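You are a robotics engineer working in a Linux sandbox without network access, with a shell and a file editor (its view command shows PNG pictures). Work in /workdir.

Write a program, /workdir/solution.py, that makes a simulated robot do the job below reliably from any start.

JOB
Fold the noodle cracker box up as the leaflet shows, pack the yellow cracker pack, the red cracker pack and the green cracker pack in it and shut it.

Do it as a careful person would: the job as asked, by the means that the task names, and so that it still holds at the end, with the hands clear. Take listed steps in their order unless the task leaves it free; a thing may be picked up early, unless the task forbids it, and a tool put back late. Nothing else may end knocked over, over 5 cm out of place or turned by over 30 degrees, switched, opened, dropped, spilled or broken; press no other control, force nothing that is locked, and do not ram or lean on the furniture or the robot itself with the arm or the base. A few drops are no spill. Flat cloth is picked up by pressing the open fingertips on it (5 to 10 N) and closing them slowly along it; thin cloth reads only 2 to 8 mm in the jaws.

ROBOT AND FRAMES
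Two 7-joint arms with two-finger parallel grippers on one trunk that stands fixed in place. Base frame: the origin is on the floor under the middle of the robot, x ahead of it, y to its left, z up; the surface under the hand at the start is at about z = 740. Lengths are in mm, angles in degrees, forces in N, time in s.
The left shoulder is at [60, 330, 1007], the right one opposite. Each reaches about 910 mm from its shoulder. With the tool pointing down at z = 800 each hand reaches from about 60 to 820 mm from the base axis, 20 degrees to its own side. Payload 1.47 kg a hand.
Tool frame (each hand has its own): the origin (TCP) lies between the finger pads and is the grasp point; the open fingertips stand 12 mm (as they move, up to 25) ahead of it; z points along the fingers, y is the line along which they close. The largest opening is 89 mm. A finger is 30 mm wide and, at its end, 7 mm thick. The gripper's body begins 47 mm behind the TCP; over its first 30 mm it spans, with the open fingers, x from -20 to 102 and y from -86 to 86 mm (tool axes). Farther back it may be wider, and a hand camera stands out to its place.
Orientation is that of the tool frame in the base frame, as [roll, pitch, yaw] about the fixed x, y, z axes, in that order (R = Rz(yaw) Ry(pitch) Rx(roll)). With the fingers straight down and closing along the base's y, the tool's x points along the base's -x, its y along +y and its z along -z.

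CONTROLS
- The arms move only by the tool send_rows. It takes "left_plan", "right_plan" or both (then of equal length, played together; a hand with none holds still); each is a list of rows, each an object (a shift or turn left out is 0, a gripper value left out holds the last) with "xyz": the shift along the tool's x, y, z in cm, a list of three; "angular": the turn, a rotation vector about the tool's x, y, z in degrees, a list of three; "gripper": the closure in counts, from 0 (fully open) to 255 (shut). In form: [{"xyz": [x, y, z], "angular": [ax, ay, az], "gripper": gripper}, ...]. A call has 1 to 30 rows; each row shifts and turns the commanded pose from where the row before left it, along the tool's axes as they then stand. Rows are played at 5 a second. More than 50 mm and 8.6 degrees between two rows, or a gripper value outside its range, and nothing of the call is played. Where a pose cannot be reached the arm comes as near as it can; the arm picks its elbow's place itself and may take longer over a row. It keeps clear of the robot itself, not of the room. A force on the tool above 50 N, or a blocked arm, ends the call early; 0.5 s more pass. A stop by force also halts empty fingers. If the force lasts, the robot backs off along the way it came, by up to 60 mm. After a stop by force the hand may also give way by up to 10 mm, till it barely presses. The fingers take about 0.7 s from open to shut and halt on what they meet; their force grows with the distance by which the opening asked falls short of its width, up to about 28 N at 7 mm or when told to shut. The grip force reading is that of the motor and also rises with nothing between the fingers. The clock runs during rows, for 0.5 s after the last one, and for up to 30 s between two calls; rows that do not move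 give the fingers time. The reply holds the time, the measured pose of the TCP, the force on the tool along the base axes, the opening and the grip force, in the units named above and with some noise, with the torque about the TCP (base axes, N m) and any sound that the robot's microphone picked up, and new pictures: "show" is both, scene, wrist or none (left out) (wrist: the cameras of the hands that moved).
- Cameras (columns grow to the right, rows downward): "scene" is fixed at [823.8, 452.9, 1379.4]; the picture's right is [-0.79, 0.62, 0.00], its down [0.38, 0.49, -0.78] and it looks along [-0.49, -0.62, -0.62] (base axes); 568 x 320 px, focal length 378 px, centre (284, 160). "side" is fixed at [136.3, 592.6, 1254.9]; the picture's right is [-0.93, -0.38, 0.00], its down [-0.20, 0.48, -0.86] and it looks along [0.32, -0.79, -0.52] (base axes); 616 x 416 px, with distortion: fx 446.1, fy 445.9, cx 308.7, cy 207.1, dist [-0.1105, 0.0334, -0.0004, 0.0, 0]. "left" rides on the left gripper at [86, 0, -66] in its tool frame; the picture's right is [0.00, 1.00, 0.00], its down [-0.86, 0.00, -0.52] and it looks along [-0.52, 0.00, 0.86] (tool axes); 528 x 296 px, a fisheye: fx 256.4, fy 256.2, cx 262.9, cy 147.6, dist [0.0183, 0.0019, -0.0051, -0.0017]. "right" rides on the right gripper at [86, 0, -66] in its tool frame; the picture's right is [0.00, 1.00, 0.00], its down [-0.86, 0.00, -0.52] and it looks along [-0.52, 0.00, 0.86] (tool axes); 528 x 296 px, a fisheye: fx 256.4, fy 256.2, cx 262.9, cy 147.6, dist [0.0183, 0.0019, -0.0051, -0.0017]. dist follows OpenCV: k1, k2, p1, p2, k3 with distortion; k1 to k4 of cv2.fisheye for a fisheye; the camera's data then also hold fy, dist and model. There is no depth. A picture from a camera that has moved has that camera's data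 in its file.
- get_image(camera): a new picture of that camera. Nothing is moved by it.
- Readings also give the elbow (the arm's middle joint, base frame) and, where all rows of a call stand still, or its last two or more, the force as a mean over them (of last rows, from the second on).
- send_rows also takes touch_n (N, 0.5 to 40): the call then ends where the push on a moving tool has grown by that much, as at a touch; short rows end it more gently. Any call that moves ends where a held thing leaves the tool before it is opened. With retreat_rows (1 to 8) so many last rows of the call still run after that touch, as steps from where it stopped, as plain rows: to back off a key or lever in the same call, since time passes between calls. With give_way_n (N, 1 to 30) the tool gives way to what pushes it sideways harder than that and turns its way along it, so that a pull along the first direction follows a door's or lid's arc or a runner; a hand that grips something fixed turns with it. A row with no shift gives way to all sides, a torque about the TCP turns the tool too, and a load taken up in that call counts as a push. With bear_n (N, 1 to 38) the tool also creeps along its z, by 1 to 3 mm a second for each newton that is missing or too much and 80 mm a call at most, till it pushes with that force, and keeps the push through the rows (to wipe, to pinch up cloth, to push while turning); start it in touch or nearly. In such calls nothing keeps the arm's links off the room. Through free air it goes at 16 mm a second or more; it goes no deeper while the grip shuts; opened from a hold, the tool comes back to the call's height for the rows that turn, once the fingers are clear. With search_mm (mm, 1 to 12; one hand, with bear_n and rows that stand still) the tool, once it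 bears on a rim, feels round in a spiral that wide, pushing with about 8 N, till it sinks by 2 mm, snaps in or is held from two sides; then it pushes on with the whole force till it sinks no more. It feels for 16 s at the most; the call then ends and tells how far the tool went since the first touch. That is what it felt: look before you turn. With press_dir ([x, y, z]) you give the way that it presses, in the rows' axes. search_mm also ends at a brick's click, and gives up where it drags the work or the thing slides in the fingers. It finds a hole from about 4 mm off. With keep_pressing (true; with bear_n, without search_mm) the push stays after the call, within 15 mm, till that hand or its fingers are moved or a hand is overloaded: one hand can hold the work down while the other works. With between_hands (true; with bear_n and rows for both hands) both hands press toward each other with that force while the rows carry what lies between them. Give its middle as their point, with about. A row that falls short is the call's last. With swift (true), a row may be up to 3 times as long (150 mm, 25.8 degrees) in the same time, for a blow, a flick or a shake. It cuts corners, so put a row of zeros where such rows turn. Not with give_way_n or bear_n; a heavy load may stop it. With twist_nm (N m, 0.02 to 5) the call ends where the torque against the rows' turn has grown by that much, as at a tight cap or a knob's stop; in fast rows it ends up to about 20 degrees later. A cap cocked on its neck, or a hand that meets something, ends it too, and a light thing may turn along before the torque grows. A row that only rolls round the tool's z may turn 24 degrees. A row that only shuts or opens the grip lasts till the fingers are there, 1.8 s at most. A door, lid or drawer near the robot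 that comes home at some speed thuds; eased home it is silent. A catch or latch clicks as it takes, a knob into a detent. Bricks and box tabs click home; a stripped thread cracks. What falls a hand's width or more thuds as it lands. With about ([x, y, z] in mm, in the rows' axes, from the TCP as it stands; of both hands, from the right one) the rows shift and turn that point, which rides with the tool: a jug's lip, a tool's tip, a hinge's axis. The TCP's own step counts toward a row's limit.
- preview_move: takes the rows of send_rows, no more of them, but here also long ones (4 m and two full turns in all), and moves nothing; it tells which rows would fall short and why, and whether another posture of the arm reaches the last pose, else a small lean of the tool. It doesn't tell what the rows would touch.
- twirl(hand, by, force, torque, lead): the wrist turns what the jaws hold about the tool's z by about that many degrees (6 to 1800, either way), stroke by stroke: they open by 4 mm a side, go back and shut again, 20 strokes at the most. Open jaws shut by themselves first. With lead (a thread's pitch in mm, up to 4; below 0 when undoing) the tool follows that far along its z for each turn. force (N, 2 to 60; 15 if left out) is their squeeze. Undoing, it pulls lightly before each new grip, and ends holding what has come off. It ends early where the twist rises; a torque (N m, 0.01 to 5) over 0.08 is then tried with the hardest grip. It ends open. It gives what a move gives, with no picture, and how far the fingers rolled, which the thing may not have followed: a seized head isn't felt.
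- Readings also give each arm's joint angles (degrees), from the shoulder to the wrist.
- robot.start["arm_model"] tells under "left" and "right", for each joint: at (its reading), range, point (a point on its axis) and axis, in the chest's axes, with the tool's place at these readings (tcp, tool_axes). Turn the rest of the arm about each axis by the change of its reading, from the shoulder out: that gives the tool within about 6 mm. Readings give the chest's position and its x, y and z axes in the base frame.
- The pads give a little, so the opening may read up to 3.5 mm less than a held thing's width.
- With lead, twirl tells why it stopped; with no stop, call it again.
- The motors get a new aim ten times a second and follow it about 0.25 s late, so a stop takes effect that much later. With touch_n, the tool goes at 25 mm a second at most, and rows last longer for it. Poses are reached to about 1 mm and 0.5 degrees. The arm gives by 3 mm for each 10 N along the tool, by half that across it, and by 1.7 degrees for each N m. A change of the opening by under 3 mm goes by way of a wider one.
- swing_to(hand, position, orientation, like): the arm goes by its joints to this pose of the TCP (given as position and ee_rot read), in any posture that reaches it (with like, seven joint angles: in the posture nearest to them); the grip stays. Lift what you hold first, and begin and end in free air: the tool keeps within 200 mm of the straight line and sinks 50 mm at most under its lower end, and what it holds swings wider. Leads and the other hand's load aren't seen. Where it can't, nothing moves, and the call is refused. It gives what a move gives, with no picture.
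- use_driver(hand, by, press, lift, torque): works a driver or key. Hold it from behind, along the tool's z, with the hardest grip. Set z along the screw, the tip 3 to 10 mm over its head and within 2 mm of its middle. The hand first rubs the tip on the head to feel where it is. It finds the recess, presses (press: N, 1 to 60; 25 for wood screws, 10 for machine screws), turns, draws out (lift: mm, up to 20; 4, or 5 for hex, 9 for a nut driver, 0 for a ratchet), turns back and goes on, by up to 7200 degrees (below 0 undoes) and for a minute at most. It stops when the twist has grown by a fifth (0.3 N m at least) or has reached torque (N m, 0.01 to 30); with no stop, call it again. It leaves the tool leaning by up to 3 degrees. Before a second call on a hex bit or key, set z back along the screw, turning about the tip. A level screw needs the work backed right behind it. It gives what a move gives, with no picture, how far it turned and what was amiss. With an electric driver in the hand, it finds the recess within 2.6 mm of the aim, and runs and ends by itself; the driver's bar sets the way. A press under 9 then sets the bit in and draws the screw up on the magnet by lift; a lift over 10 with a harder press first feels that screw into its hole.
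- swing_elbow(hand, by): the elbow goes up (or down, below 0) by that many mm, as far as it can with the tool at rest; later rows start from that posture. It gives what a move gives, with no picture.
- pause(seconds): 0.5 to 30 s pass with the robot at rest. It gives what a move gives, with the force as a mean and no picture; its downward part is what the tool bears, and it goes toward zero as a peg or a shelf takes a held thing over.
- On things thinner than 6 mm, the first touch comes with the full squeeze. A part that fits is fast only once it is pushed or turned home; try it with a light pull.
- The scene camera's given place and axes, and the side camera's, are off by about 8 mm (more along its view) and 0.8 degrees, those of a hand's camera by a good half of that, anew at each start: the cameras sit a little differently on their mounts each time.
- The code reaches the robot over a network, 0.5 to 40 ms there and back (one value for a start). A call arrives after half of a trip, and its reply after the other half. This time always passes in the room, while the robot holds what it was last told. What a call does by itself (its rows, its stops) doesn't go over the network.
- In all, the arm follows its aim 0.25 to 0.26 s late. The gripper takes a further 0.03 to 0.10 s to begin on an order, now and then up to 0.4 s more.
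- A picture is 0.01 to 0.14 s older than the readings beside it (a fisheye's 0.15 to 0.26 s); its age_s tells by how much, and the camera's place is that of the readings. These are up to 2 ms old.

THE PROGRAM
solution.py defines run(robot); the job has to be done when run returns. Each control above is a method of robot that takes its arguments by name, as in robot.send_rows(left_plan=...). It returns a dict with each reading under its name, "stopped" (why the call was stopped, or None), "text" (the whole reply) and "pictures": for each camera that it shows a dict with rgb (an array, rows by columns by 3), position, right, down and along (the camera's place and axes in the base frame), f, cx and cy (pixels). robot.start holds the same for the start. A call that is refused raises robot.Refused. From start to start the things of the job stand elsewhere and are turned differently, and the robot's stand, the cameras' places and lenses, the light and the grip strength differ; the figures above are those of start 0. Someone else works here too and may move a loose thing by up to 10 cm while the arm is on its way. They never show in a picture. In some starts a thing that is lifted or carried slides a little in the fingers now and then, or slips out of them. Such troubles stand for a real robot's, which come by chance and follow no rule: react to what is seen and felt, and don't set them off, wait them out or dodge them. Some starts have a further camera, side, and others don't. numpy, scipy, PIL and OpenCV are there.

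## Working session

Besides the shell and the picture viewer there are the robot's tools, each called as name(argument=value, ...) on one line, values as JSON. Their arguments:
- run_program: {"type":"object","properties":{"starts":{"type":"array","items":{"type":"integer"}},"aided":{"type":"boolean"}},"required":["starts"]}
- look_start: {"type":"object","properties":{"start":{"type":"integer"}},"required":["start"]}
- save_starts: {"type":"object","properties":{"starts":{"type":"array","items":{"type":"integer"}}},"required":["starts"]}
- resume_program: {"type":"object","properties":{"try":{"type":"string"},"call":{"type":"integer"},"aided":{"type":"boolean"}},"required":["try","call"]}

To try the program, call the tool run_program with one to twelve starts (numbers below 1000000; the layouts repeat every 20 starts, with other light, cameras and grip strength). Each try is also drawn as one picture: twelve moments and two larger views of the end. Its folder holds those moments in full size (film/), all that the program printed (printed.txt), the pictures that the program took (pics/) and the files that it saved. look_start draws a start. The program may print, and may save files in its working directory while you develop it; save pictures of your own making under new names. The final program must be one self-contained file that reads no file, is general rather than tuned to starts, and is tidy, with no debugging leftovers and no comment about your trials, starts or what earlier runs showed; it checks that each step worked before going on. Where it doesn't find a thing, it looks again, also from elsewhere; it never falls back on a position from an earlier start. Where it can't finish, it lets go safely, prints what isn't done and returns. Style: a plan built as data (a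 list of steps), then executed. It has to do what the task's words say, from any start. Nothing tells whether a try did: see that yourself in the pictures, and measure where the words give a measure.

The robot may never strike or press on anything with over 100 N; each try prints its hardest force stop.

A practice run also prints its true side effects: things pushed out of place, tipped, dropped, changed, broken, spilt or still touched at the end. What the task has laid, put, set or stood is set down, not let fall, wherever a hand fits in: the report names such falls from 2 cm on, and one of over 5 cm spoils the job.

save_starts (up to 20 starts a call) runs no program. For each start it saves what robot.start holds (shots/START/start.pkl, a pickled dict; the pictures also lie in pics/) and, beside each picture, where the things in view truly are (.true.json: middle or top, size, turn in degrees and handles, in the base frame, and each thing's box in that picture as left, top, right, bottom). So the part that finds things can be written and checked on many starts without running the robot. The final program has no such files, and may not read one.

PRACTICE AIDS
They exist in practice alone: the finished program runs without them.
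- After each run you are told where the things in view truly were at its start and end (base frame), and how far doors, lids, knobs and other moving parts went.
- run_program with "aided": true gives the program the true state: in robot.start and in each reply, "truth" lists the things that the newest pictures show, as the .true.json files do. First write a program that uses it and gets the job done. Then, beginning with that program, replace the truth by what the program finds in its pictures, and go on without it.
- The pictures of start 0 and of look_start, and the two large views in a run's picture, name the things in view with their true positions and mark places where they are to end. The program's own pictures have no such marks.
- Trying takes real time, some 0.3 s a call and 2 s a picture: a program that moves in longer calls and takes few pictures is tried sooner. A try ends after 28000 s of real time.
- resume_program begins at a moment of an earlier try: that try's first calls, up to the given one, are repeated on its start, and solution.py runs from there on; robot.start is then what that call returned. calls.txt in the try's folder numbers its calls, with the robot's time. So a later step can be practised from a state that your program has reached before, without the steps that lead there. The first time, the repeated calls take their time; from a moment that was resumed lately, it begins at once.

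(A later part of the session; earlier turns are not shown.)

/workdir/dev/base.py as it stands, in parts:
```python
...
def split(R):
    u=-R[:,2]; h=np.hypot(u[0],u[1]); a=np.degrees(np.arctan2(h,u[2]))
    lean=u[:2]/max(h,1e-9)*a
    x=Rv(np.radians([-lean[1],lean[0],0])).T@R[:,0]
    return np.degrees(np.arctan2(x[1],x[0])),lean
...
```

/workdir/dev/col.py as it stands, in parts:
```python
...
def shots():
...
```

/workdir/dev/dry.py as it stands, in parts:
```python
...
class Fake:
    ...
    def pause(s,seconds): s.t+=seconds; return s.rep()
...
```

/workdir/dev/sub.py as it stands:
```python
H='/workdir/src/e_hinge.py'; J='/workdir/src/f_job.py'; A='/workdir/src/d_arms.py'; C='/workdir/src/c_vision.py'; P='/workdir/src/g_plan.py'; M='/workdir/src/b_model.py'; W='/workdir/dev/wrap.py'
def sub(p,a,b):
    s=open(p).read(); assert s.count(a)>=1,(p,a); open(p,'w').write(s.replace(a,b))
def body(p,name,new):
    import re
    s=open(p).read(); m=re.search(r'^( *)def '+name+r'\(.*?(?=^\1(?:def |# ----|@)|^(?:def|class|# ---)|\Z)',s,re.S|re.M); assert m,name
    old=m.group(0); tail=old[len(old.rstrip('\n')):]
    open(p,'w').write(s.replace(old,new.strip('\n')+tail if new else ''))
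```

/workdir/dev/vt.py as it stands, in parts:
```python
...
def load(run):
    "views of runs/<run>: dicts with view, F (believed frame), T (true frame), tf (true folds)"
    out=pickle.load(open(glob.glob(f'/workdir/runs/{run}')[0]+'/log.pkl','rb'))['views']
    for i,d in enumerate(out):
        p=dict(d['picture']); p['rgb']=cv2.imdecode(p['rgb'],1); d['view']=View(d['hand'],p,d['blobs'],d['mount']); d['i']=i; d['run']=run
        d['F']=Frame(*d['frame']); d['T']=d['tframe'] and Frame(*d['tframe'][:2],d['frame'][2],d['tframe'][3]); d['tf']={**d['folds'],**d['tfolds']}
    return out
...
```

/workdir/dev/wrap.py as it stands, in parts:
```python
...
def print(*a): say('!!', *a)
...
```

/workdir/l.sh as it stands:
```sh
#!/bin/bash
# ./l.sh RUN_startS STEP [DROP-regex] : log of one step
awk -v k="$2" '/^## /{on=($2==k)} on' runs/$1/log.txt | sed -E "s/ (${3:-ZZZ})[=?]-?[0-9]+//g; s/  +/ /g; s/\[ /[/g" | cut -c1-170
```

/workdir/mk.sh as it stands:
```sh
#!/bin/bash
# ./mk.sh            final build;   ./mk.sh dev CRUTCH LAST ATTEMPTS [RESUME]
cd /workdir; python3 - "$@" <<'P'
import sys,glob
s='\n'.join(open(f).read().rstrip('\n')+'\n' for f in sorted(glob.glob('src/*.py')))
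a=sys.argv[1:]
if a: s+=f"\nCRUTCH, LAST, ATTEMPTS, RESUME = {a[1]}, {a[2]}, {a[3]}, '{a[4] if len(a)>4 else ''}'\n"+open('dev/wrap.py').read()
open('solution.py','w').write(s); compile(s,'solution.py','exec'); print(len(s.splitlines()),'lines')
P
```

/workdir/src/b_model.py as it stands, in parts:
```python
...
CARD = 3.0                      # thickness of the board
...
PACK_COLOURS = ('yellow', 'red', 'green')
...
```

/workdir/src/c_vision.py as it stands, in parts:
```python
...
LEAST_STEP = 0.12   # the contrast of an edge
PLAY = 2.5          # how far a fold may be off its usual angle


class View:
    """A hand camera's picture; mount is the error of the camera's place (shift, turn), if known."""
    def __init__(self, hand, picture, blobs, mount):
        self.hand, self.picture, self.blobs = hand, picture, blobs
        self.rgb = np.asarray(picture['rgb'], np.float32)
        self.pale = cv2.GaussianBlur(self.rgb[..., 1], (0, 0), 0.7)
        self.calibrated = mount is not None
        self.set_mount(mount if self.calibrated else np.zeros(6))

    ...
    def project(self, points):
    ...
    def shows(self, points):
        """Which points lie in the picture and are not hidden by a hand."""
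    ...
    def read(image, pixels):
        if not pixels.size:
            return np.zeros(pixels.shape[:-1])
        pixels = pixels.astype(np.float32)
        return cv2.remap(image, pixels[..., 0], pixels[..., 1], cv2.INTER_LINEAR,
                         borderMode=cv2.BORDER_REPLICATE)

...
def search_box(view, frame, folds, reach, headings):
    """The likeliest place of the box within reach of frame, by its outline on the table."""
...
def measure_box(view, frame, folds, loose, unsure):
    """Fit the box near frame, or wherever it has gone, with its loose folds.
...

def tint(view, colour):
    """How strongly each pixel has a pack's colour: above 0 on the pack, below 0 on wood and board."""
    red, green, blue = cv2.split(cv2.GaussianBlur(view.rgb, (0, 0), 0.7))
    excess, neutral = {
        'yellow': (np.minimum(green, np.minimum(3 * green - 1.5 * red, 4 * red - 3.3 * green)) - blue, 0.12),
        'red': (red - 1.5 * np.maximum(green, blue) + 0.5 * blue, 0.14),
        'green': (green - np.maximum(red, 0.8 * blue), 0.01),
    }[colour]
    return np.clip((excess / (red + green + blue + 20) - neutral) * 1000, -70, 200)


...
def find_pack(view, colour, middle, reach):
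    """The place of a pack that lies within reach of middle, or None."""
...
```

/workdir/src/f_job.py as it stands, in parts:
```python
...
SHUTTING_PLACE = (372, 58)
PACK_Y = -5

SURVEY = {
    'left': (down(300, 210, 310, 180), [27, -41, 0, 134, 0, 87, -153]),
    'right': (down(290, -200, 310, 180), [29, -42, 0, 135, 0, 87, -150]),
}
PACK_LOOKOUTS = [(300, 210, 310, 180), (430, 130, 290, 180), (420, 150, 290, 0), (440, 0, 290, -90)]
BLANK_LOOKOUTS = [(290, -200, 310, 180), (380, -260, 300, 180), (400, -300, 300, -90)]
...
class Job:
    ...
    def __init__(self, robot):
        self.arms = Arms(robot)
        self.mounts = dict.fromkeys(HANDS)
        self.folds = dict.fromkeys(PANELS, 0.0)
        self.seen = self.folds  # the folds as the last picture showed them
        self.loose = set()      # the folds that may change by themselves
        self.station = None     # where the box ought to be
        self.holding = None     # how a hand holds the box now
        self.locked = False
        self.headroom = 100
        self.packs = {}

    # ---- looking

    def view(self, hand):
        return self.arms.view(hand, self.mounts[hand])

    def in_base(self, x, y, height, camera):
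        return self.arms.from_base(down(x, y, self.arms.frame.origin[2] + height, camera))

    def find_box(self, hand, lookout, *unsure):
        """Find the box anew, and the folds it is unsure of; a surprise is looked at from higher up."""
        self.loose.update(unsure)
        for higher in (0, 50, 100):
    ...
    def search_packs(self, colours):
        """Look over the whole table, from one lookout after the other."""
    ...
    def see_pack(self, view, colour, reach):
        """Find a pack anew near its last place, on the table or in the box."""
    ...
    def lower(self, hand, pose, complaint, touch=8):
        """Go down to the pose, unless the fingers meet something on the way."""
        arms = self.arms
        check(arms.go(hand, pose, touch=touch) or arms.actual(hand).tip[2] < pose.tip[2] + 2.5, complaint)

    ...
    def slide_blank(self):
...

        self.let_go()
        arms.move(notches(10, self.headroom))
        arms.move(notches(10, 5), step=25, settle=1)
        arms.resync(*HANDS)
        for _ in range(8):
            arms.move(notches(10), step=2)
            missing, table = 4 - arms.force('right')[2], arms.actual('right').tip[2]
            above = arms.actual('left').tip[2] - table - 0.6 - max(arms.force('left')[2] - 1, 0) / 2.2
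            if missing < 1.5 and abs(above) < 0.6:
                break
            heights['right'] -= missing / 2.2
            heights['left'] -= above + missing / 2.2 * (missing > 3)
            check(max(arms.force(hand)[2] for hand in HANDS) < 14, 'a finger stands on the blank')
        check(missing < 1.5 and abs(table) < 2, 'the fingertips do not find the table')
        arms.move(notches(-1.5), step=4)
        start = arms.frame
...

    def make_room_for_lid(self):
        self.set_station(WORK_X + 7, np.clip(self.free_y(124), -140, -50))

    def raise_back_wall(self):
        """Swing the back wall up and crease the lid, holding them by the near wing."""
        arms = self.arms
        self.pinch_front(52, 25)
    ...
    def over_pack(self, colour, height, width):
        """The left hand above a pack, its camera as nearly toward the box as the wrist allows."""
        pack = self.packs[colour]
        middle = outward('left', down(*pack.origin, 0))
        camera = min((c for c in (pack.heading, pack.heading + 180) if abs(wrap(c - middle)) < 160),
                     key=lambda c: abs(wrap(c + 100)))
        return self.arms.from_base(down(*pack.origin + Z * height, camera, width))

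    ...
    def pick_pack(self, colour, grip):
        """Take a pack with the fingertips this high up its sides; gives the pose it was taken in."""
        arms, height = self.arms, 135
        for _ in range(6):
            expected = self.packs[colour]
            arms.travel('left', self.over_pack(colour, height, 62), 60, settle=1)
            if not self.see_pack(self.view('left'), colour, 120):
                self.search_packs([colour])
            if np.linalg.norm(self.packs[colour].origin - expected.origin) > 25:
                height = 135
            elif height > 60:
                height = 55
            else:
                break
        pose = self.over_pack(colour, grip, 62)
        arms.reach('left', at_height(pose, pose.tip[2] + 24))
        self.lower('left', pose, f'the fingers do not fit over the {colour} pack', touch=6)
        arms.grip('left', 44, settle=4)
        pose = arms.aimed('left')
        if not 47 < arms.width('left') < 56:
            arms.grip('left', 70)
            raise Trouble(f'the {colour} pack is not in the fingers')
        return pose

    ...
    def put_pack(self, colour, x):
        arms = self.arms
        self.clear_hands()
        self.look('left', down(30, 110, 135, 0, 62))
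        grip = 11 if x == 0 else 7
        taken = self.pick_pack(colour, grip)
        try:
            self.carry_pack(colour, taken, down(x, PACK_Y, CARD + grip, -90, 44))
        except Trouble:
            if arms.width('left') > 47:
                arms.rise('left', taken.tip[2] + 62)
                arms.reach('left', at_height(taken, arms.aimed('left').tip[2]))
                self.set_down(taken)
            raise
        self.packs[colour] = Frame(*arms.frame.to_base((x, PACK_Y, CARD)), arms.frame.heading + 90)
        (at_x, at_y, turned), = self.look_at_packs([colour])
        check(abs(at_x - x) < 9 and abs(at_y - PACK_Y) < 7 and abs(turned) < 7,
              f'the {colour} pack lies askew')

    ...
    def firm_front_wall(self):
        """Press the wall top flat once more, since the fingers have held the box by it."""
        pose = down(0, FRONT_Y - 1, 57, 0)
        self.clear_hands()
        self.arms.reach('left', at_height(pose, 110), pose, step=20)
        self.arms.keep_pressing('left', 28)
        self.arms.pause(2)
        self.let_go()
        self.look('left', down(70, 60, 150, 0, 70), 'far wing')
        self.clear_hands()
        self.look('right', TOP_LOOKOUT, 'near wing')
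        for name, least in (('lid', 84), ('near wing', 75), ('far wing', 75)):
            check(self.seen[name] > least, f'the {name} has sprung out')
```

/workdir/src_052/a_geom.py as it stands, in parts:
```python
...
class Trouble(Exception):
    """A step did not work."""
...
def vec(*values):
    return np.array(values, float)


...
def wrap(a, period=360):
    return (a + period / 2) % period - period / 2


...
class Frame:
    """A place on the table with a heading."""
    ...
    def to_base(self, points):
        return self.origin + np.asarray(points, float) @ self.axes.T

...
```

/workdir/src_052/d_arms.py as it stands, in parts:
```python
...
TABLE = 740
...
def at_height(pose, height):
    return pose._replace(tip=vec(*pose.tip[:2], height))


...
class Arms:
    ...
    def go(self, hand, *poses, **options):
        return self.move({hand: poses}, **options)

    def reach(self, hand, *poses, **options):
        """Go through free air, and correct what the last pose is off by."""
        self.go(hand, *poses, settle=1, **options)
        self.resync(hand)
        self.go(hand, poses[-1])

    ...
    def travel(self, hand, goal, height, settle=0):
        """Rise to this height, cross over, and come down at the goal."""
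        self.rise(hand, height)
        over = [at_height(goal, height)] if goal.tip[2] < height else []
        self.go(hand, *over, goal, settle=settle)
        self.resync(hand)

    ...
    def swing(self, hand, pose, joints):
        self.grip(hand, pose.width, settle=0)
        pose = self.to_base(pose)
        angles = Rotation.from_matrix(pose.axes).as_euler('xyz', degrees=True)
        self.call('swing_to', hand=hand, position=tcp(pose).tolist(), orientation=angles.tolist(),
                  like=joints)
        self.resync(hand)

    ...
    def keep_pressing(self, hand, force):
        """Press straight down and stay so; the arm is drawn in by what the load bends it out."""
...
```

```bash
cd /workdir && grep -n -B14 -A3 ' V48 ' runs/051_start13/log.txt | cut -c1-170 | sed 's/ NBE.*//' ; ./l.sh 053_start27 1 | cut -c1-150 | head -50
```

```text
463-## 16 raise the back wall and the lid call 451 t 634 frame [ 401. -113.  740.] 5.0 box[0. 0.]0 WT=78
464-452  635 let_go:969       L[  -4.1 -182.    13.5] F[-0.1 -0.3 -0.7] w0 box[-0.9  1.1]-1 WT=78
465-453  636 let_go:970       L[  -6.1 -181.2  100.9] F[-0.5  0.5 -0.3] w0 box[-0.9  1.1]-1 WT=78
466-454  641 clear_hands:979  L[  2.8 129.1 151. ] F[ 0.6  0.1 -0.3] w0 R[ -19.2 -220.2  149.1] F[ 0.7  0.3 -1.2] w0 box[-0.9  1.1]-1 WT=78
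467-455  642 find_box:919     L[ 86.  109.5 134.2] F[ 0.4 -0.4  0.3] w30 box[-0.9  1.1]-1 WT=78
468-456  643 raise_elbow:700  L[ 86.  109.7 134.1] F[ 0.6 -0.4 -0.6] w30 box[-0.9  1.1]-1 WT=78
469-  V47 l share 0.82 n223 0.1s doubt[0.2 0.4 0.1] err[-0.6  0. ]0.2 FBE86 FWG50(52) FL98(101)
470-458  644 pinch_front:1008 L[53.  82.1 62.6] F[-0.6  0.1 -0.4] w30 box[ 0.6 -0. ]-0 WT=78
471-459  645 pinch_front:1008 L[55.2 83.4 62.3] F[-0.1  1.2  0.5] w30 box[ 0.6 -0. ]-0 WT=78
472-460  648 pinch_front:1009 L[55.1 85.2 16.8] F[0.1 0.3 0.3] w30 box[ 0.6 -0. ]-0 WT=78
473-461  649 pinch_front:1010 L[54.5 84.7 16.4] F[-0.   0.   0.2] w10 box[0.7 1. ]-0 WT=78
474-462  652 raise_back_:1291 R[-104.9 -219.2  130.1] F[-0.3 -0.8  0. ] w70 box[-0.3  1. ]-0 WT=78
475-463  655 find_box:919     R[-104.5 -200.2  129.8] F[ 0.6  0.2 -0.3] w70 box[-0.2  2. ]-0 WT=78
476-464  657 raise_elbow:700  R[-104.9 -200.   130.4] F[-0.2  0.4  0. ] w70 box[-0.2  2. ]-0 WT=78
477:  V48 r share 0.97 n99 0.1s doubt[0.9 0.5 0.2] err[ 1.6 -0.8]-0.5 FL99 NW49(50)
478-466  659 raise_back_:1300 R[-105.8 -208.8   16.3] F[-0.2 -0.3 -0.4] w70 box[-1.6  0.8]1 WT=78
479-467  660 raise_back_:1300 R[-104.6 -209.9   18.5] F[ 1.5 -0.4  0.4] w70 box[-1.7 -0.2]1 WT=78
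480-468  662 raise_back_:1301 R[ -96.  -208.6   19.3] F[1.2 3.  2. ] w3 box[-1.9 -3.2]1 WT=78
## 1 slide the blank to where both hands reach it call 12 t 13 frame [413.7 -139.1 740. ] -11.3 box[-1.7 -0.2]0 
 13 16 slide_blank:1114 L[-68.6 228.6 222.9] F[-0.3 1. 0.4] w0 R[-15.8 -113.2 235.2] F[0. 0. 0.] w0 box[-1.7 -0.2]0 
 14 18 slide_blank:1114 L[-99. 189.8 153.7] F[0.9 0.2 0.1] w0 R[77.3 -143.5 159.6] F[0.2 0.5 -0.6] w0 box[-1.7 -0.2]0 
 15 20 slide_blank:1114 L[-122.4 160.6 102.9] F[-0.5 -0.3 0.6] w0 R[146.1 -164.4 104.2] F[-0.3 0.8 -0.6] w0 box[-1.7 -0.2]0 
 16 23 slide_blank:1115 L[-122.3 160.3 7.8] F[-0.5 -0.3 -0.7] w0 R[147.9 -164.1 8.1] F[0.6 0.7 0.6] w0 box[-1.7 -0.2]0 
 17 24 slide_blank:1118 L[-122.4 160.3 2.6] F[0. -0.2 0.2] w0 R[146.3 -164.1 3.6] F[-0.6 -0. 0.1] w0 box[-1.7 -0.2]0 
 18 25 slide_blank:1118 L[-122.4 160.3 2.8] F[-0.7 0.9 0. ] w0 R[146.3 -164. 1. ] F[-0.2 -0.4 0.7] w0 box[-1.7 -0.2]0 
 19 26 slide_blank:1118 L[-122.4 160.3 0.5] F[0.6 -0.2 -0.1] w0 R[146.4 -164.2 0.6] F[-0.1 -1. -0.4] w0 box[-1.7 -0.2]0 
 20 26 slide_blank:1118 L[-122.5 160.3 -0.1] F[0.4 -0.5 0.7] w0 R[146.6 -164. -0. ] F[-1.5 -0.8 4. ] w0 box[-1.7 -0.2]0 
 21 27 slide_blank:1118 L[-122.5 160.3 -0.1] F[-0. -0.8 0.5] w0 R[146.7 -164. -0. ] F[-1.8 -0.4 5.3] w0 box[-1.7 -0.2]0 
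 22 28 slide_blank:1118 L[-122.8 160.3 -0.1] F[-0.2 0.2 0.6] w0 R[146.7 -164. 0.1] F[0. -0.5 2. ] w0 box[-1.7 -0.2]0 
 23 29 slide_blank:1118 L[-123. 160.1 0.9] F[-1.3 -0.2 0.1] w0 R[146.7 -164. -0. ] F[-1.1 0.1 5. ] w0 box[-1.7 -0.2]0 
 24 31 slide_blank:1127 L[-112.7 149.4 1.4] F[-2.4 2.8 2.7] w0 R[125.3 -154.3 -0.1] F[4.2 -3.7 2.9] w0 box[-0.7 -0. ]-1 
 25 34 slide_blank:1135 L[-111.3 148.4 2.9] F[1.4 2.8 6.9] w0 R[122.4 -151.8 -0.3] F[-2.4 3. 6.7] w0 box[13.3 26.3]-9 
 26 35 slide_blank:1136 L[-113.5 150.9 4.8] F[0.3 0.7 -0.1] w0 R[127.9 -155.2 2. ] F[0.2 0.5 -0.2] w0 box[13.3 26.3]-9 
 27 37 slide_blank:1137 L[-113.9 151.5 101.1] F[-0.4 0.6 -0.4] w0 R[127.7 -155.5 96.3] F[0.6 0. -0.2] w0 box[13.3 26.3]-9 
 28 38 slide_blank:1139 L[-0.2 131.1 151. ] F[0.4 -0. -0.4] w0 box[13.3 26.3]-9 
 29 41 find_box:961 R[0.7 -120.5 191.1] F[0.9 -0.1 -0.2] w0 box[13.3 26.3]-9 
 V3 r share 1.00 n120 0.4s err[1.1 -0.1]0.4
 31 43 find_box:961 R[-0.5 -119.4 240.6] F[0.3 -0.5 0.1] w0 box[-1.1 0.1]-0 
 V4 r share 1.00 n122 0.1s err[1.2 -0.5]0.3
 33 45 slide_blank:1114 L[-122.6 158.1 102.2] F[0.3 0. 0.3] w0 R[146.6 -164.5 103.8] F[0.3 0.1 -0.2] w0 box[-1.2 0.5]-0 
 34 47 slide_blank:1115 L[-123.4 158.5 6.2] F[0. -0.1 -0.6] w0 R[146.3 -164.7 7.6] F[0.3 0.5 -0.7] w0 box[-1.2 0.5]-0 
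 35 48 slide_blank:1118 L[-123. 159.7 3.3] F[-0.2 -0.7 -1.1] w0 R[147.6 -164.4 3.3] F[0.3 -0.2 -1.3] w0 box[-1.2 0.5]-0 
 36 49 slide_blank:1118 L[-122.9 159.5 1.8] F[0.1 -0.3 0.5] w0 R[147.6 -164.4 1. ] F[-0. 0.2 -0.2] w0 box[-1.2 0.5]-0 
 37 50 slide_blank:1118 L[-122. 158.7 -0.2] F[-0.1 0.5 1. ] w0 R[147.7 -164.8 -0.2] F[-1.1 0.6 3.5] w0 box[-1.2 0.5]-0 
 38 51 slide_blank:1118 L[-122.5 159.2 -0.2] F[0.3 0.3 1.2] w0 R[147.7 -164.8 -0.2] F[-1.1 -0.1 2.6] w0 box[-1.2 0.5]-0 
 39 52 slide_blank:1118 L[-122.6 159.2 -0.2] F[-0.2 -0.5 0.6] w0 R[147.7 -164.8 -0.2] F[-1.1 0. 2.8] w0 box[-1.2 0.5]-0 
 40 52 slide_blank:1118 L[-122.6 159.2 0.9] F[-1. 0. -0.9] w0 R[147.7 -164.8 -0.2] F[-2.3 -0.3 5.7] w0 box[-1.2 0.5]-0 
 41 54 slide_blank:1127 L[-112.9 148.9 1. ] F[-2.6 2.6 1.8] w0 R[126.7 -154.3 -0.1] F[4.1 -3.3 4.2] w0 box[-0.1 -0.5]-0 
 42 56 slide_blank:1135 L[-111.3 147.9 2.7] F[0.7 1.7 5.6] w0 R[122.4 -150.7 -0.2] F[-4. 2. 6.3] w0 box[7.3 14.8]-5 
 43 57 slide_blank:1136 L[-113.9 150.7 5.6] F[0.3 -0.5 -0.7] w0 R[128.8 -155.7 1.6] F[1. -0.3 0.1] w0 box[6.3 14.9]-5 
 44 59 slide_blank:1137 L[-113.1 150.3 101.8] F[0.5 -0. 0.1] w0 R[129.8 -156.1 96.6] F[1.1 -0.3 0.3] w0 box[6.3 14.9]-5 
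 45 60 slide_blank:1139 L[-0.7 129.9 148.9] F[0. 0. 0.3] w0 box[6.3 14.9]-5 
 46 63 find_box:961 R[-0.2 -119.8 190.5] F[-0.4 -0.2 0.6] w0 box[6.3 14.9]-5 
 V5 r share 1.00 n120 0.1s err[1.9 -0.4]0.1
 48 64 find_box:961 R[-0.2 -119.5 239.8] F[-0.3 -0.7 -0.3] w0 box[-1.9 0.4]-0 
 V6 r share 1.00 n121 0.1s err[2.8 -1.1]0.1
 50 67 slide_blank:1114 L[-122.4 159.2 104.1] F[0.4 0.1 -0.4] w0 R[147.7 -164.9 104.3] F[0.8 -0. 0.4] w0 box[-2.8 1.1]-0 
 51 69 slide_blank:1115 L[-124. 159.7 8.1] F[0.2 0.1 -0.4] w0 R[146.2 -165.7 8.1] F[0. 0. 0.4] w0 box[-2.8 1.1]-0 
 52 70 slide_blank:1118 L[-122.1 159.9 3. ] F[0.1 -0.3 0.6] w0 R[147.5 -164.6 2.9] F[-0.6 0.3 0.2] w0 box[-2.8 1.1]-0 
 53 71 slide_blank:1118 L[-121.2 159. 2.1] F[0.3 0.1 0.3] w0 R[147.9 -164.5 2.1] F[0.4 -0.3 -0.5] w0 box[-2.8 1.1]-0 
 54 72 slide_blank:1118 L[-121.4 159.3 0.9] F[-0.6 0.2 0.7] w0 R[148.1 -164.2 0.1] F[-0.6 -0.2 0.6] w0 box[-2.8 1.1]-0 
 55 73 slide_blank:1118 L[-121.5 159.3 -0. ] F[0.6 1. 1.4] w0 R[148.1 -164.3 0.1] F[-2.6 -0.5 4.2] w0 box[-2.8 1.1]-0 
 56 74 slide_blank:1118 L[-121.6 159.4 -0. ] F[-0.4 0.2 1.5] w0 R[148.1 -164.3 0.1] F[-2.2 -0.6 3.6] w0 box[-2.8 1.1]-0 
 57 74 slide_blank:1118 L[-121.8 159.4 0.9] F[0.2 -0.2 -0.6] w0 R[148.1 -164.3 0.1] F[-1.1 0.2 4.7] w0 box[-2.8 1.1]-0 
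 58 76 slide_blank:1127 L[-111.9 149.2 1.8] F[-3.7 3.9 3.5] w0 R[126.6 -154.7 -0. ] F[3.2 -3.9 3.1] w0 box[1.2 0.1]-0 
 59 78 slide_blank:1135 L[-109.7 148.1 2.8] F[1.7 1.6 4.1] w0 R[122.6 -152. -0.3] F[-3.7 -0.7 7.8] w0 box[2.7 8.2]-3 
 60 79 slide_blank:1136 L[-112.4 150.3 4.7] F[-0.6 -0. -0.1] w0 R[129.2 -155.2 1.3] F[-1. -0.1 -0.8] w0 box[2.7 8.2]-3 
 61 80 slide_blank:1137 L[-112.2 150.9 100.9] F[-0.1 0.6 0.4] w0 R[129. -155.4 96.7] F[0. 0.1 -0.7] w0 box[2.7 8.2]-3 
```

```bash
cd /workdir && cp -r src src_053 && cat > /tmp/e.py <<'E'
exec(open('/workdir/dev/sub.py').read())
sub(C,"""PLAY = 2.5          # how far a fold may be off its usual angle
""","""PLAY = 2.5          # how far a fold may be off its usual angle
BOARD_COLOUR = vec(1.11, 1, 0.82)   # red, green and blue of the board in white light
""")
sub(C,"""        self.calibrated = mount is not None
""","""        self.gains = np.ones(3)
        self.calibrated = mount is not None
""")
sub(C,'''def tint(view, colour):''','''def board_colours(view, frame):
    """The flat blank's colours in the picture, where it is not burnt out; green counts as 1."""
    points = frame.to_base([[(x, y, CARD) for x in range(-90, 91, 10)] for y in range(-290, 180, 10)])
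    colours = view.read(view.rgb, view.project(points))[view.shows(points)]
    colours = colours[(colours.max(axis=1) < 245) & (colours[:, 1] > 60)]
    return colours / colours[:, 1:2]


def tint(view, colour):''')
sub(C,"cv2.split(cv2.GaussianBlur(view.rgb, (0, 0), 0.7))","cv2.split(cv2.GaussianBlur(view.rgb * np.float32(view.gains), (0, 0), 0.7))")
sub(J,"PACK_Y = -5","PACK_Y = -2")
sub(J,"""        self.packs = {}

""","""        self.packs = {}
        self.board = [BOARD_COLOUR] * 10    # the board's colours as the left camera has shown them

""")
body(J,'view','''    def view(self, hand):
        """A picture; the left camera, which looks for the packs, has its colours balanced on the blank."""
        view = self.arms.view(hand, self.mounts[hand])
        if hand == 'left':
            if not any(self.folds.values()):
                self.board.extend(board_colours(view, self.arms.frame))
            view.gains = BOARD_COLOUR / np.median(self.board, axis=0)
        return view
''')
body(J,'survey','''    def find_blank(self):
        self.arms.frame = Frame(0, 0, TABLE, 0)
        for hand, (pose, joints) in SURVEY.items():
            self.arms.swing(hand, pose, joints)
        for lookout in BLANK_LOOKOUTS:
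            self.arms.travel('right', self.in_base(*lookout), 250, settle=1)
            view = self.view('right')
            frame = search_box(view, Frame(430, -180, TABLE, 0), self.folds, 240, range(0, 360, 6))
            fit = measure_box(view, frame, self.folds, (), ())
            if fit.share > 0.5 and fit.count > 100:
                self.arms.frame = Frame(*fit.frame.origin, wrap(fit.frame.heading))
                return
        raise Trouble('the blank is not to be seen')

    def survey(self):
        self.find_blank()
        self.search_packs(PACK_COLOURS)
''')
sub(J,"- table - 0.6 - max(","- table - 0.2 - max(")
sub(J,"""    def make_room_for_lid(self):
""","""    def make_room_for_lid(self):
        self.arms.travel('left', self.in_base(*PACK_LOOKOUTS[1]), 250, settle=1)
        view = self.view('left')
        for colour in PACK_COLOURS:
            self.see_pack(view, colour, 120)
""")
sub(J,"""        pose = self.over_pack(colour, grip, 62)
        arms.reach('left', at_height(pose, pose.tip[2] + 24))
        self.lower('left', pose, f'the fingers do not fit over the {colour} pack', touch=6)
        arms.grip('left', 44, settle=4)
""","""        arms.reach('left', self.over_pack(colour, 31, 62))
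        self.lower('left', self.over_pack(colour, 14, 62), f'the fingers do not fit over the {colour} pack', 6)
        arms.grip('left', 55)
        arms.go('left', self.over_pack(colour, grip, 55), touch=6)
        arms.grip('left', 44, settle=4)
""")
sub(J,"""        grip = 11 if x == 0 else 7
        taken = self.pick_pack(colour, grip)
""","""        taken = self.pick_pack(colour, 11 if x == 0 else 7)
        grip = arms.to_base(taken).tip[2] - self.packs[colour].origin[2]
""")
sub(J,"""        self.arms.keep_pressing('left', 28)
        self.arms.pause(2)""","""        self.arms.keep_pressing('left', 38)
        self.arms.pause(8)""")
E
python3 /tmp/e.py && cat > dev/evp.py <<'E'
exec(open('/workdir/dev/col.py').read().split("if __name__")[0])
def test(tag,v,T,packs,cast=None,quiet=False):
    if cast is not None:
        p=dict(v.picture); p['rgb']=np.clip(np.asarray(p['rgb'])*cast,0,255); v=View(v.hand,p,v.blobs,None)
    b=[BOARD_COLOUR]*10+list(board_colours(v,T)); v.gains=BOARD_COLOUR/np.median(b,axis=0)
    out=[];n=0
    for c,f in packs.items():
        cs=f.to_base([(x,y,20) for x in(-62,0,62) for y in (-26,26)]); vis=v.shows(cs).all()
        g=find_pack(v,c,vec(450,80,740),330); n+=vis
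        if g is None:
            if vis: out.append(c+' missed')
        elif np.linalg.norm((g.origin-f.origin)[:2])>16 or abs(wrap(g.heading-f.heading,180))>5: out.append(f'{c} WRONG {(g.origin-f.origin)[:2]}')
    if out: print(tag,v.gains,out)
    return n,len(out)
cast=eval(sys.argv[1]) if len(sys.argv)>1 else None
tot=np.zeros(2)
for s,st,T,packs in shots():
    tot+=test(f'{s}',View('left',st['pictures']['left'],[(st['pictures']['left']['position']+0,0)][:0],None),T,packs,cast)
for run in ['053_start22','053_start33','053_start25','053_start27','053_start30','053_start38']:
    for d in load(run)[:4]:
        if d['hand']=='left': tot+=test(f"{run} V{d['i']}",d['view'],d['T'],{c:Frame(*p) for c,(p,t) in d['tpacks'].items()},cast)
print(tot)
E
export OMP_NUM_THREADS=1; python3 dev/evp.py & python3 dev/evp.py '(0.82,1,1.15)' > /tmp/o2; wait; echo cool; cat /tmp/o2
```

```text
[70.  0.]
cool
[70.  0.]
```

```bash
cd /workdir && export OMP_NUM_THREADS=1; (python3 dev/evp.py '(1.4,1.4,1.4)' > /tmp/o1 &  python3 dev/evp.py '(0.65,0.6,0.52)' > /tmp/o2; wait); cat /tmp/o1 /tmp/o2; ./mk.sh dev 0 99 4 && python3 dev/dry.py 13 | grep -v '(check)' | tail -20
```

```text
[70.  0.]
[70.  0.]
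1746 lines
   45s fold up the near side {'right': (149, 307)}
   25s turn in the near back ear {'right': (146, 298)}
   IK crease the near wing right [ 299. -328.  764.] err 0.0 [  1. -18.   0. 179.   1.  15.  84.]
   close crease the near wing 136
   42s crease the near wing {'right': (144, 355)}
   close crease the flap 136
13 time 742 calls 498 pics 73
```

run_program(starts=[40,43,44,46,49,51,52,54,55,57,22,113], aided=true)

```text
start 40: the program ran to its end; ended at 940 s after 658 calls; force stops 0; side effects: none; picture: runs/055_start40/film.png
truly, at the start (base frame, mm): noodle cracker box middle [450.0, -268.0, 741.0], turned 148.0 degrees; yellow cracker pack middle [365.0, 56.0, 750.0], turned -15.0 degrees; noodle cracker box inside top [449.0, -269.0, 743.0], turned 148.0 degrees; red cracker pack middle [417.0, 181.0, 750.0], turned 22.0 degrees; green cracker pack middle [625.0, 97.0, 750.0], turned -157.0 degrees; bamboo slat middle [405.0, 292.0, 756.0], turned 0.0 degrees; noodle cracker box right side middle [343.0, -201.0, 741.0], turned to 0.0 degrees (shut 90.0, open 0.0); bamboo slat middle [405.0, 346.0, 756.0], turned 0.0 degrees; noodle cracker box front wall middle [508.0, -174.0, 741.0], turned to -0.0 degrees (shut 90.0, open 0.0); noodle cracker box right front ear middle [403.0, -106.0, 741.0], turned to -0.0 degrees (shut 90.0, open 0.0); dowel cap middle [550.0, 330.0, 749.0], turned 90.0 degrees; noodle cracker box back wall middle [391.0, -362.0, 741.0], turned to -0.0 degrees (shut 90.0, open 0.0); noodle cracker box right back ear middle [285.0, -295.0, 741.0], turned to 0.0 degrees (shut 90.0, open 0.0); noodle cracker box wall top middle [523.0, -150.0, 741.0], turned to -0.0 degrees (shut 90.0, open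 0.0); noodle cracker box inner wall middle [537.0, -128.0, 741.0], turned to -0.0 degrees (shut 90.0, open 0.0); bamboo slat middle [405.0, 400.0, 756.0], turned 0.0 degrees
truly, at the end (base frame, mm): noodle cracker box middle [373.0, 64.0, 741.0], turned -174.0 degrees; yellow cracker pack middle [310.0, 53.0, 753.0], turned -83.0 degrees; noodle cracker box inside top [373.0, 62.0, 743.0], turned -174.0 degrees; red cracker pack middle [438.0, 71.0, 753.0], turned 96.0 degrees; green cracker pack middle [374.0, 62.0, 753.0], turned -84.0 degrees; noodle cracker box wall top middle [364.0, 147.0, 790.0], turned to 84.0 degrees (shut 90.0, open 0.0); noodle cracker box right lid wing middle [276.0, 51.0, 769.0], turned to 87.9 degrees (shut 90.0, open 0.0); noodle cracker box front wall middle [364.0, 150.0, 766.0], turned to 89.4 degrees (shut 90.0, open 0.0); noodle cracker box inner wall middle [364.0, 143.0, 767.0], turned to 95.1 degrees (shut 90.0, open 0.0); noodle cracker box right side middle [273.0, 53.0, 766.0], turned to 90.8 degrees (shut 90.0, open 0.0); noodle cracker box lid flap middle [365.0, 136.0, 766.0], turned to 100.1 degrees (shut 90.0, open 0.0); noodle cracker box lid middle [374.0, 59.0, 788.0], turned to 91.0 degrees (shut 90.0, open 0.0); noodle cracker box right front ear middle [292.0, 139.0, 765.0], turned to 89.6 degrees (shut 90.0, open 0.0); noodle cracker box left front ear middle [436.0, 155.0, 766.0], turned to 89.6 degrees (shut 90.0, open 0.0); noodle cracker box right back ear middle [308.0, -27.0, 765.0], turned to 89.8 degrees (shut 90.0, open 0.0); bamboo slat middle [405.0, 292.0, 756.0], turned 0.0 degrees
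truly, parts that move: noodle cracker box right side turns from 90 (shut) to 0 (open) degrees: 0 at the start, -0.1 to 158.9 on the way, 90.8 at the end; noodle cracker box front wall turns from 90 (shut) to 0 (open) degrees: -0 at the start, -0.1 to 90.6 on the way, 89.4 at the end; noodle cracker box right front ear turns from 90 (shut) to 0 (open) degrees: -0 at the start, -72.4 to 164.8 on the way, 89.6 at the end; noodle cracker box back wall turns from 90 (shut) to 0 (open) degrees: -0 at the start, -0.9 to 90.5 on the way, 90.3 at the end; noodle cracker box right back ear turns from 90 (shut) to 0 (open) degrees: 0 at the start, -72.4 to 166.5 on the way, 89.8 at the end; noodle cracker box wall top turns from 90 (shut) to 0 (open) degrees: -0 at the start, -0.3 to 85.6 on the way, 84 at the end; noodle cracker box inner wall turns from 90 (shut) to 0 (open) degrees: -0 at the start, -0 to 138.2 on the way, 95.1 at the end; noodle cracker box left side turns from 90 (shut) to 0 (open) degrees: 0 at the start, -0.1 to 151 on the way, 89.8 at the end

start 43: the program ran to its end; ended at 958 s after 670 calls; force stops 0; side effects: none; picture: runs/055_start43/film.png
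truly, at the start (base frame, mm): noodle cracker box middle [397.0, -180.0, 741.0], turned -180.0 degrees; yellow cracker pack middle [263.0, 73.0, 750.0], turned -82.0 degrees; noodle cracker box inside top [397.0, -182.0, 743.0], turned -180.0 degrees; red cracker pack middle [305.0, 209.0, 750.0], turned 159.0 degrees; green cracker pack middle [536.0, 189.0, 750.0], turned -54.0 degrees; bamboo slat middle [355.0, 292.0, 756.0], turned 0.0 degrees; bamboo slat middle [355.0, 346.0, 756.0], turned 0.0 degrees; noodle cracker box back wall middle [398.0, -291.0, 741.0], turned to -0.0 degrees (shut 90.0, open 0.0); dowel cap middle [500.0, 330.0, 749.0], turned 90.0 degrees; noodle cracker box left side middle [523.0, -179.0, 741.0], turned to 0.0 degrees (shut 90.0, open 0.0); noodle cracker box front wall middle [397.0, -70.0, 741.0], turned to -0.0 degrees (shut 90.0, open 0.0); noodle cracker box left back ear middle [524.0, -289.0, 741.0], turned to 0.0 degrees (shut 90.0, open 0.0); noodle cracker box right side middle [272.0, -181.0, 741.0], turned to 0.0 degrees (shut 90.0, open 0.0); dowel cap middle [555.0, 330.0, 749.0], turned 90.0 degrees; noodle cracker box wall top middle [396.0, -42.0, 741.0], turned to -0.0 degrees (shut 90.0, open 0.0); bamboo slat middle [355.0, 400.0, 756.0], turned 0.0 degrees
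truly, at the end (base frame, mm): noodle cracker box middle [372.0, 62.0, 741.0], turned -175.0 degrees; yellow cracker pack middle [304.0, 56.0, 753.0], turned -86.0 degrees; noodle cracker box inside top [372.0, 61.0, 743.0], turned -175.0 degrees; red cracker pack middle [437.0, 65.0, 753.0], turned 94.0 degrees; green cracker pack middle [371.0, 57.0, 753.0], turned -86.0 degrees; noodle cracker box wall top middle [365.0, 146.0, 790.0], turned to 84.4 degrees (shut 90.0, open 0.0); noodle cracker box right lid wing middle [275.0, 51.0, 770.0], turned to 87.9 degrees (shut 90.0, open 0.0); noodle cracker box front wall middle [364.0, 149.0, 766.0], turned to 89.4 degrees (shut 90.0, open 0.0); noodle cracker box inner wall middle [365.0, 142.0, 767.0], turned to 94.7 degrees (shut 90.0, open 0.0); noodle cracker box lid flap middle [366.0, 134.0, 769.0], turned to 98.7 degrees (shut 90.0, open 0.0); noodle cracker box right side middle [271.0, 54.0, 766.0], turned to 90.7 degrees (shut 90.0, open 0.0); noodle cracker box lid middle [372.0, 56.0, 789.0], turned to 92.7 degrees (shut 90.0, open 0.0); noodle cracker box left front ear middle [437.0, 151.0, 766.0], turned to 89.6 degrees (shut 90.0, open 0.0); noodle cracker box right front ear middle [293.0, 140.0, 765.0], turned to 89.6 degrees (shut 90.0, open 0.0); noodle cracker box right back ear middle [304.0, -27.0, 765.0], turned to 89.5 degrees (shut 90.0, open 0.0); bamboo slat middle [355.0, 292.0, 756.0], turned 0.0 degrees
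truly, parts that move: noodle cracker box back wall turns from 90 (shut) to 0 (open) degrees: -0 at the start, -1.3 to 88 on the way, 87.8 at the end; noodle cracker box left side turns from 90 (shut) to 0 (open) degrees: 0 at the start, 0 to 157.2 on the way, 89.9 at the end; noodle cracker box front wall turns from 90 (shut) to 0 (open) degrees: -0 at the start, -0.1 to 90.7 on the way, 89.4 at the end; noodle cracker box left back ear turns from 90 (shut) to 0 (open) degrees: 0 at the start, -66.2 to 164.3 on the way, 89.4 at the end; noodle cracker box right side turns from 90 (shut) to 0 (open) degrees: 0 at the start, 0 to 157.7 on the way, 90.7 at the end; noodle cracker box wall top turns from 90 (shut) to 0 (open) degrees: -0 at the start, -0.3 to 85.9 on the way, 84.4 at the end; noodle cracker box left front ear turns from 90 (shut) to 0 (open) degrees: -0 at the start, -66.2 to 167.1 on the way, 89.6 at the end; noodle cracker box right back ear turns from 90 (shut) to 0 (open) degrees: 0 at the start, -68.5 to 165.1 on the way, 89.5 at the end

start 44: the program ran to its end; ended at 970 s after 678 calls; force stops 1, the hardest at 50 N; side effects: none; picture: runs/055_start44/film.png
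truly, at the start (base frame, mm): noodle cracker box middle [373.0, -91.0, 741.0], turned 171.0 degrees; yellow cracker pack middle [309.0, 179.0, 750.0], turned 14.0 degrees; noodle cracker box inside top [373.0, -93.0, 743.0], turned 171.0 degrees; red cracker pack middle [342.0, 297.0, 750.0], turned -143.0 degrees; green cracker pack middle [585.0, 274.0, 750.0], turned -114.0 degrees; noodle cracker box left side middle [498.0, -110.0, 741.0], turned to 0.0 degrees (shut 90.0, open 0.0); noodle cracker box left front ear middle [514.0, 1.0, 741.0], turned to -0.0 degrees (shut 90.0, open 0.0); noodle cracker box left back ear middle [481.0, -219.0, 741.0], turned to 0.0 degrees (shut 90.0, open 0.0); box leaflet middle [692.0, -101.0, 873.0], turned -81.0 degrees; noodle cracker box front wall middle [390.0, 19.0, 741.0], turned to -0.0 degrees (shut 90.0, open 0.0); noodle cracker box back wall middle [356.0, -200.0, 741.0], turned to -0.0 degrees (shut 90.0, open 0.0); noodle cracker box wall top middle [394.0, 46.0, 741.0], turned to -0.0 degrees (shut 90.0, open 0.0); noodle cracker box inner wall middle [398.0, 72.0, 741.0], turned to -0.0 degrees (shut 90.0, open 0.0); noodle cracker box right side middle [249.0, -72.0, 741.0], turned to 0.0 degrees (shut 90.0, open 0.0); bamboo slat middle [355.0, 392.0, 756.0], turned 0.0 degrees; noodle cracker box left lid wing middle [454.0, -325.0, 741.0], turned to 0.0 degrees (shut 90.0, open 0.0)
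truly, at the end (base frame, mm): noodle cracker box middle [369.0, 65.0, 741.0], turned -175.0 degrees; yellow cracker pack middle [305.0, 54.0, 753.0], turned 95.0 degrees; noodle cracker box inside top [369.0, 64.0, 743.0], turned -175.0 degrees; red cracker pack middle [435.0, 66.0, 753.0], turned -86.0 degrees; green cracker pack middle [369.0, 59.0, 753.0], turned -85.0 degrees; noodle cracker box wall top middle [361.0, 148.0, 791.0], turned to 73.2 degrees (shut 90.0, open 0.0); noodle cracker box lid middle [369.0, 61.0, 788.0], turned to 90.4 degrees (shut 90.0, open 0.0); noodle cracker box lid flap middle [362.0, 138.0, 767.0], turned to 99.1 degrees (shut 90.0, open 0.0); noodle cracker box front wall middle [361.0, 152.0, 766.0], turned to 89.7 degrees (shut 90.0, open 0.0); noodle cracker box inner wall middle [362.0, 145.0, 768.0], turned to 105.6 degrees (shut 90.0, open 0.0); noodle cracker box right front ear middle [289.0, 142.0, 766.0], turned to 89.6 degrees (shut 90.0, open 0.0); noodle cracker box right lid wing middle [271.0, 55.0, 770.0], turned to 87.7 degrees (shut 90.0, open 0.0); noodle cracker box right side middle [267.0, 56.0, 766.0], turned to 89.2 degrees (shut 90.0, open 0.0); noodle cracker box left front ear middle [434.0, 155.0, 766.0], turned to 89.6 degrees (shut 90.0, open 0.0); noodle cracker box left lid wing middle [466.0, 72.0, 770.0], turned to 87.7 degrees (shut 90.0, open 0.0); noodle cracker box back wall middle [376.0, -21.0, 766.0], turned to 90.5 degrees (shut 90.0, open 0.0)
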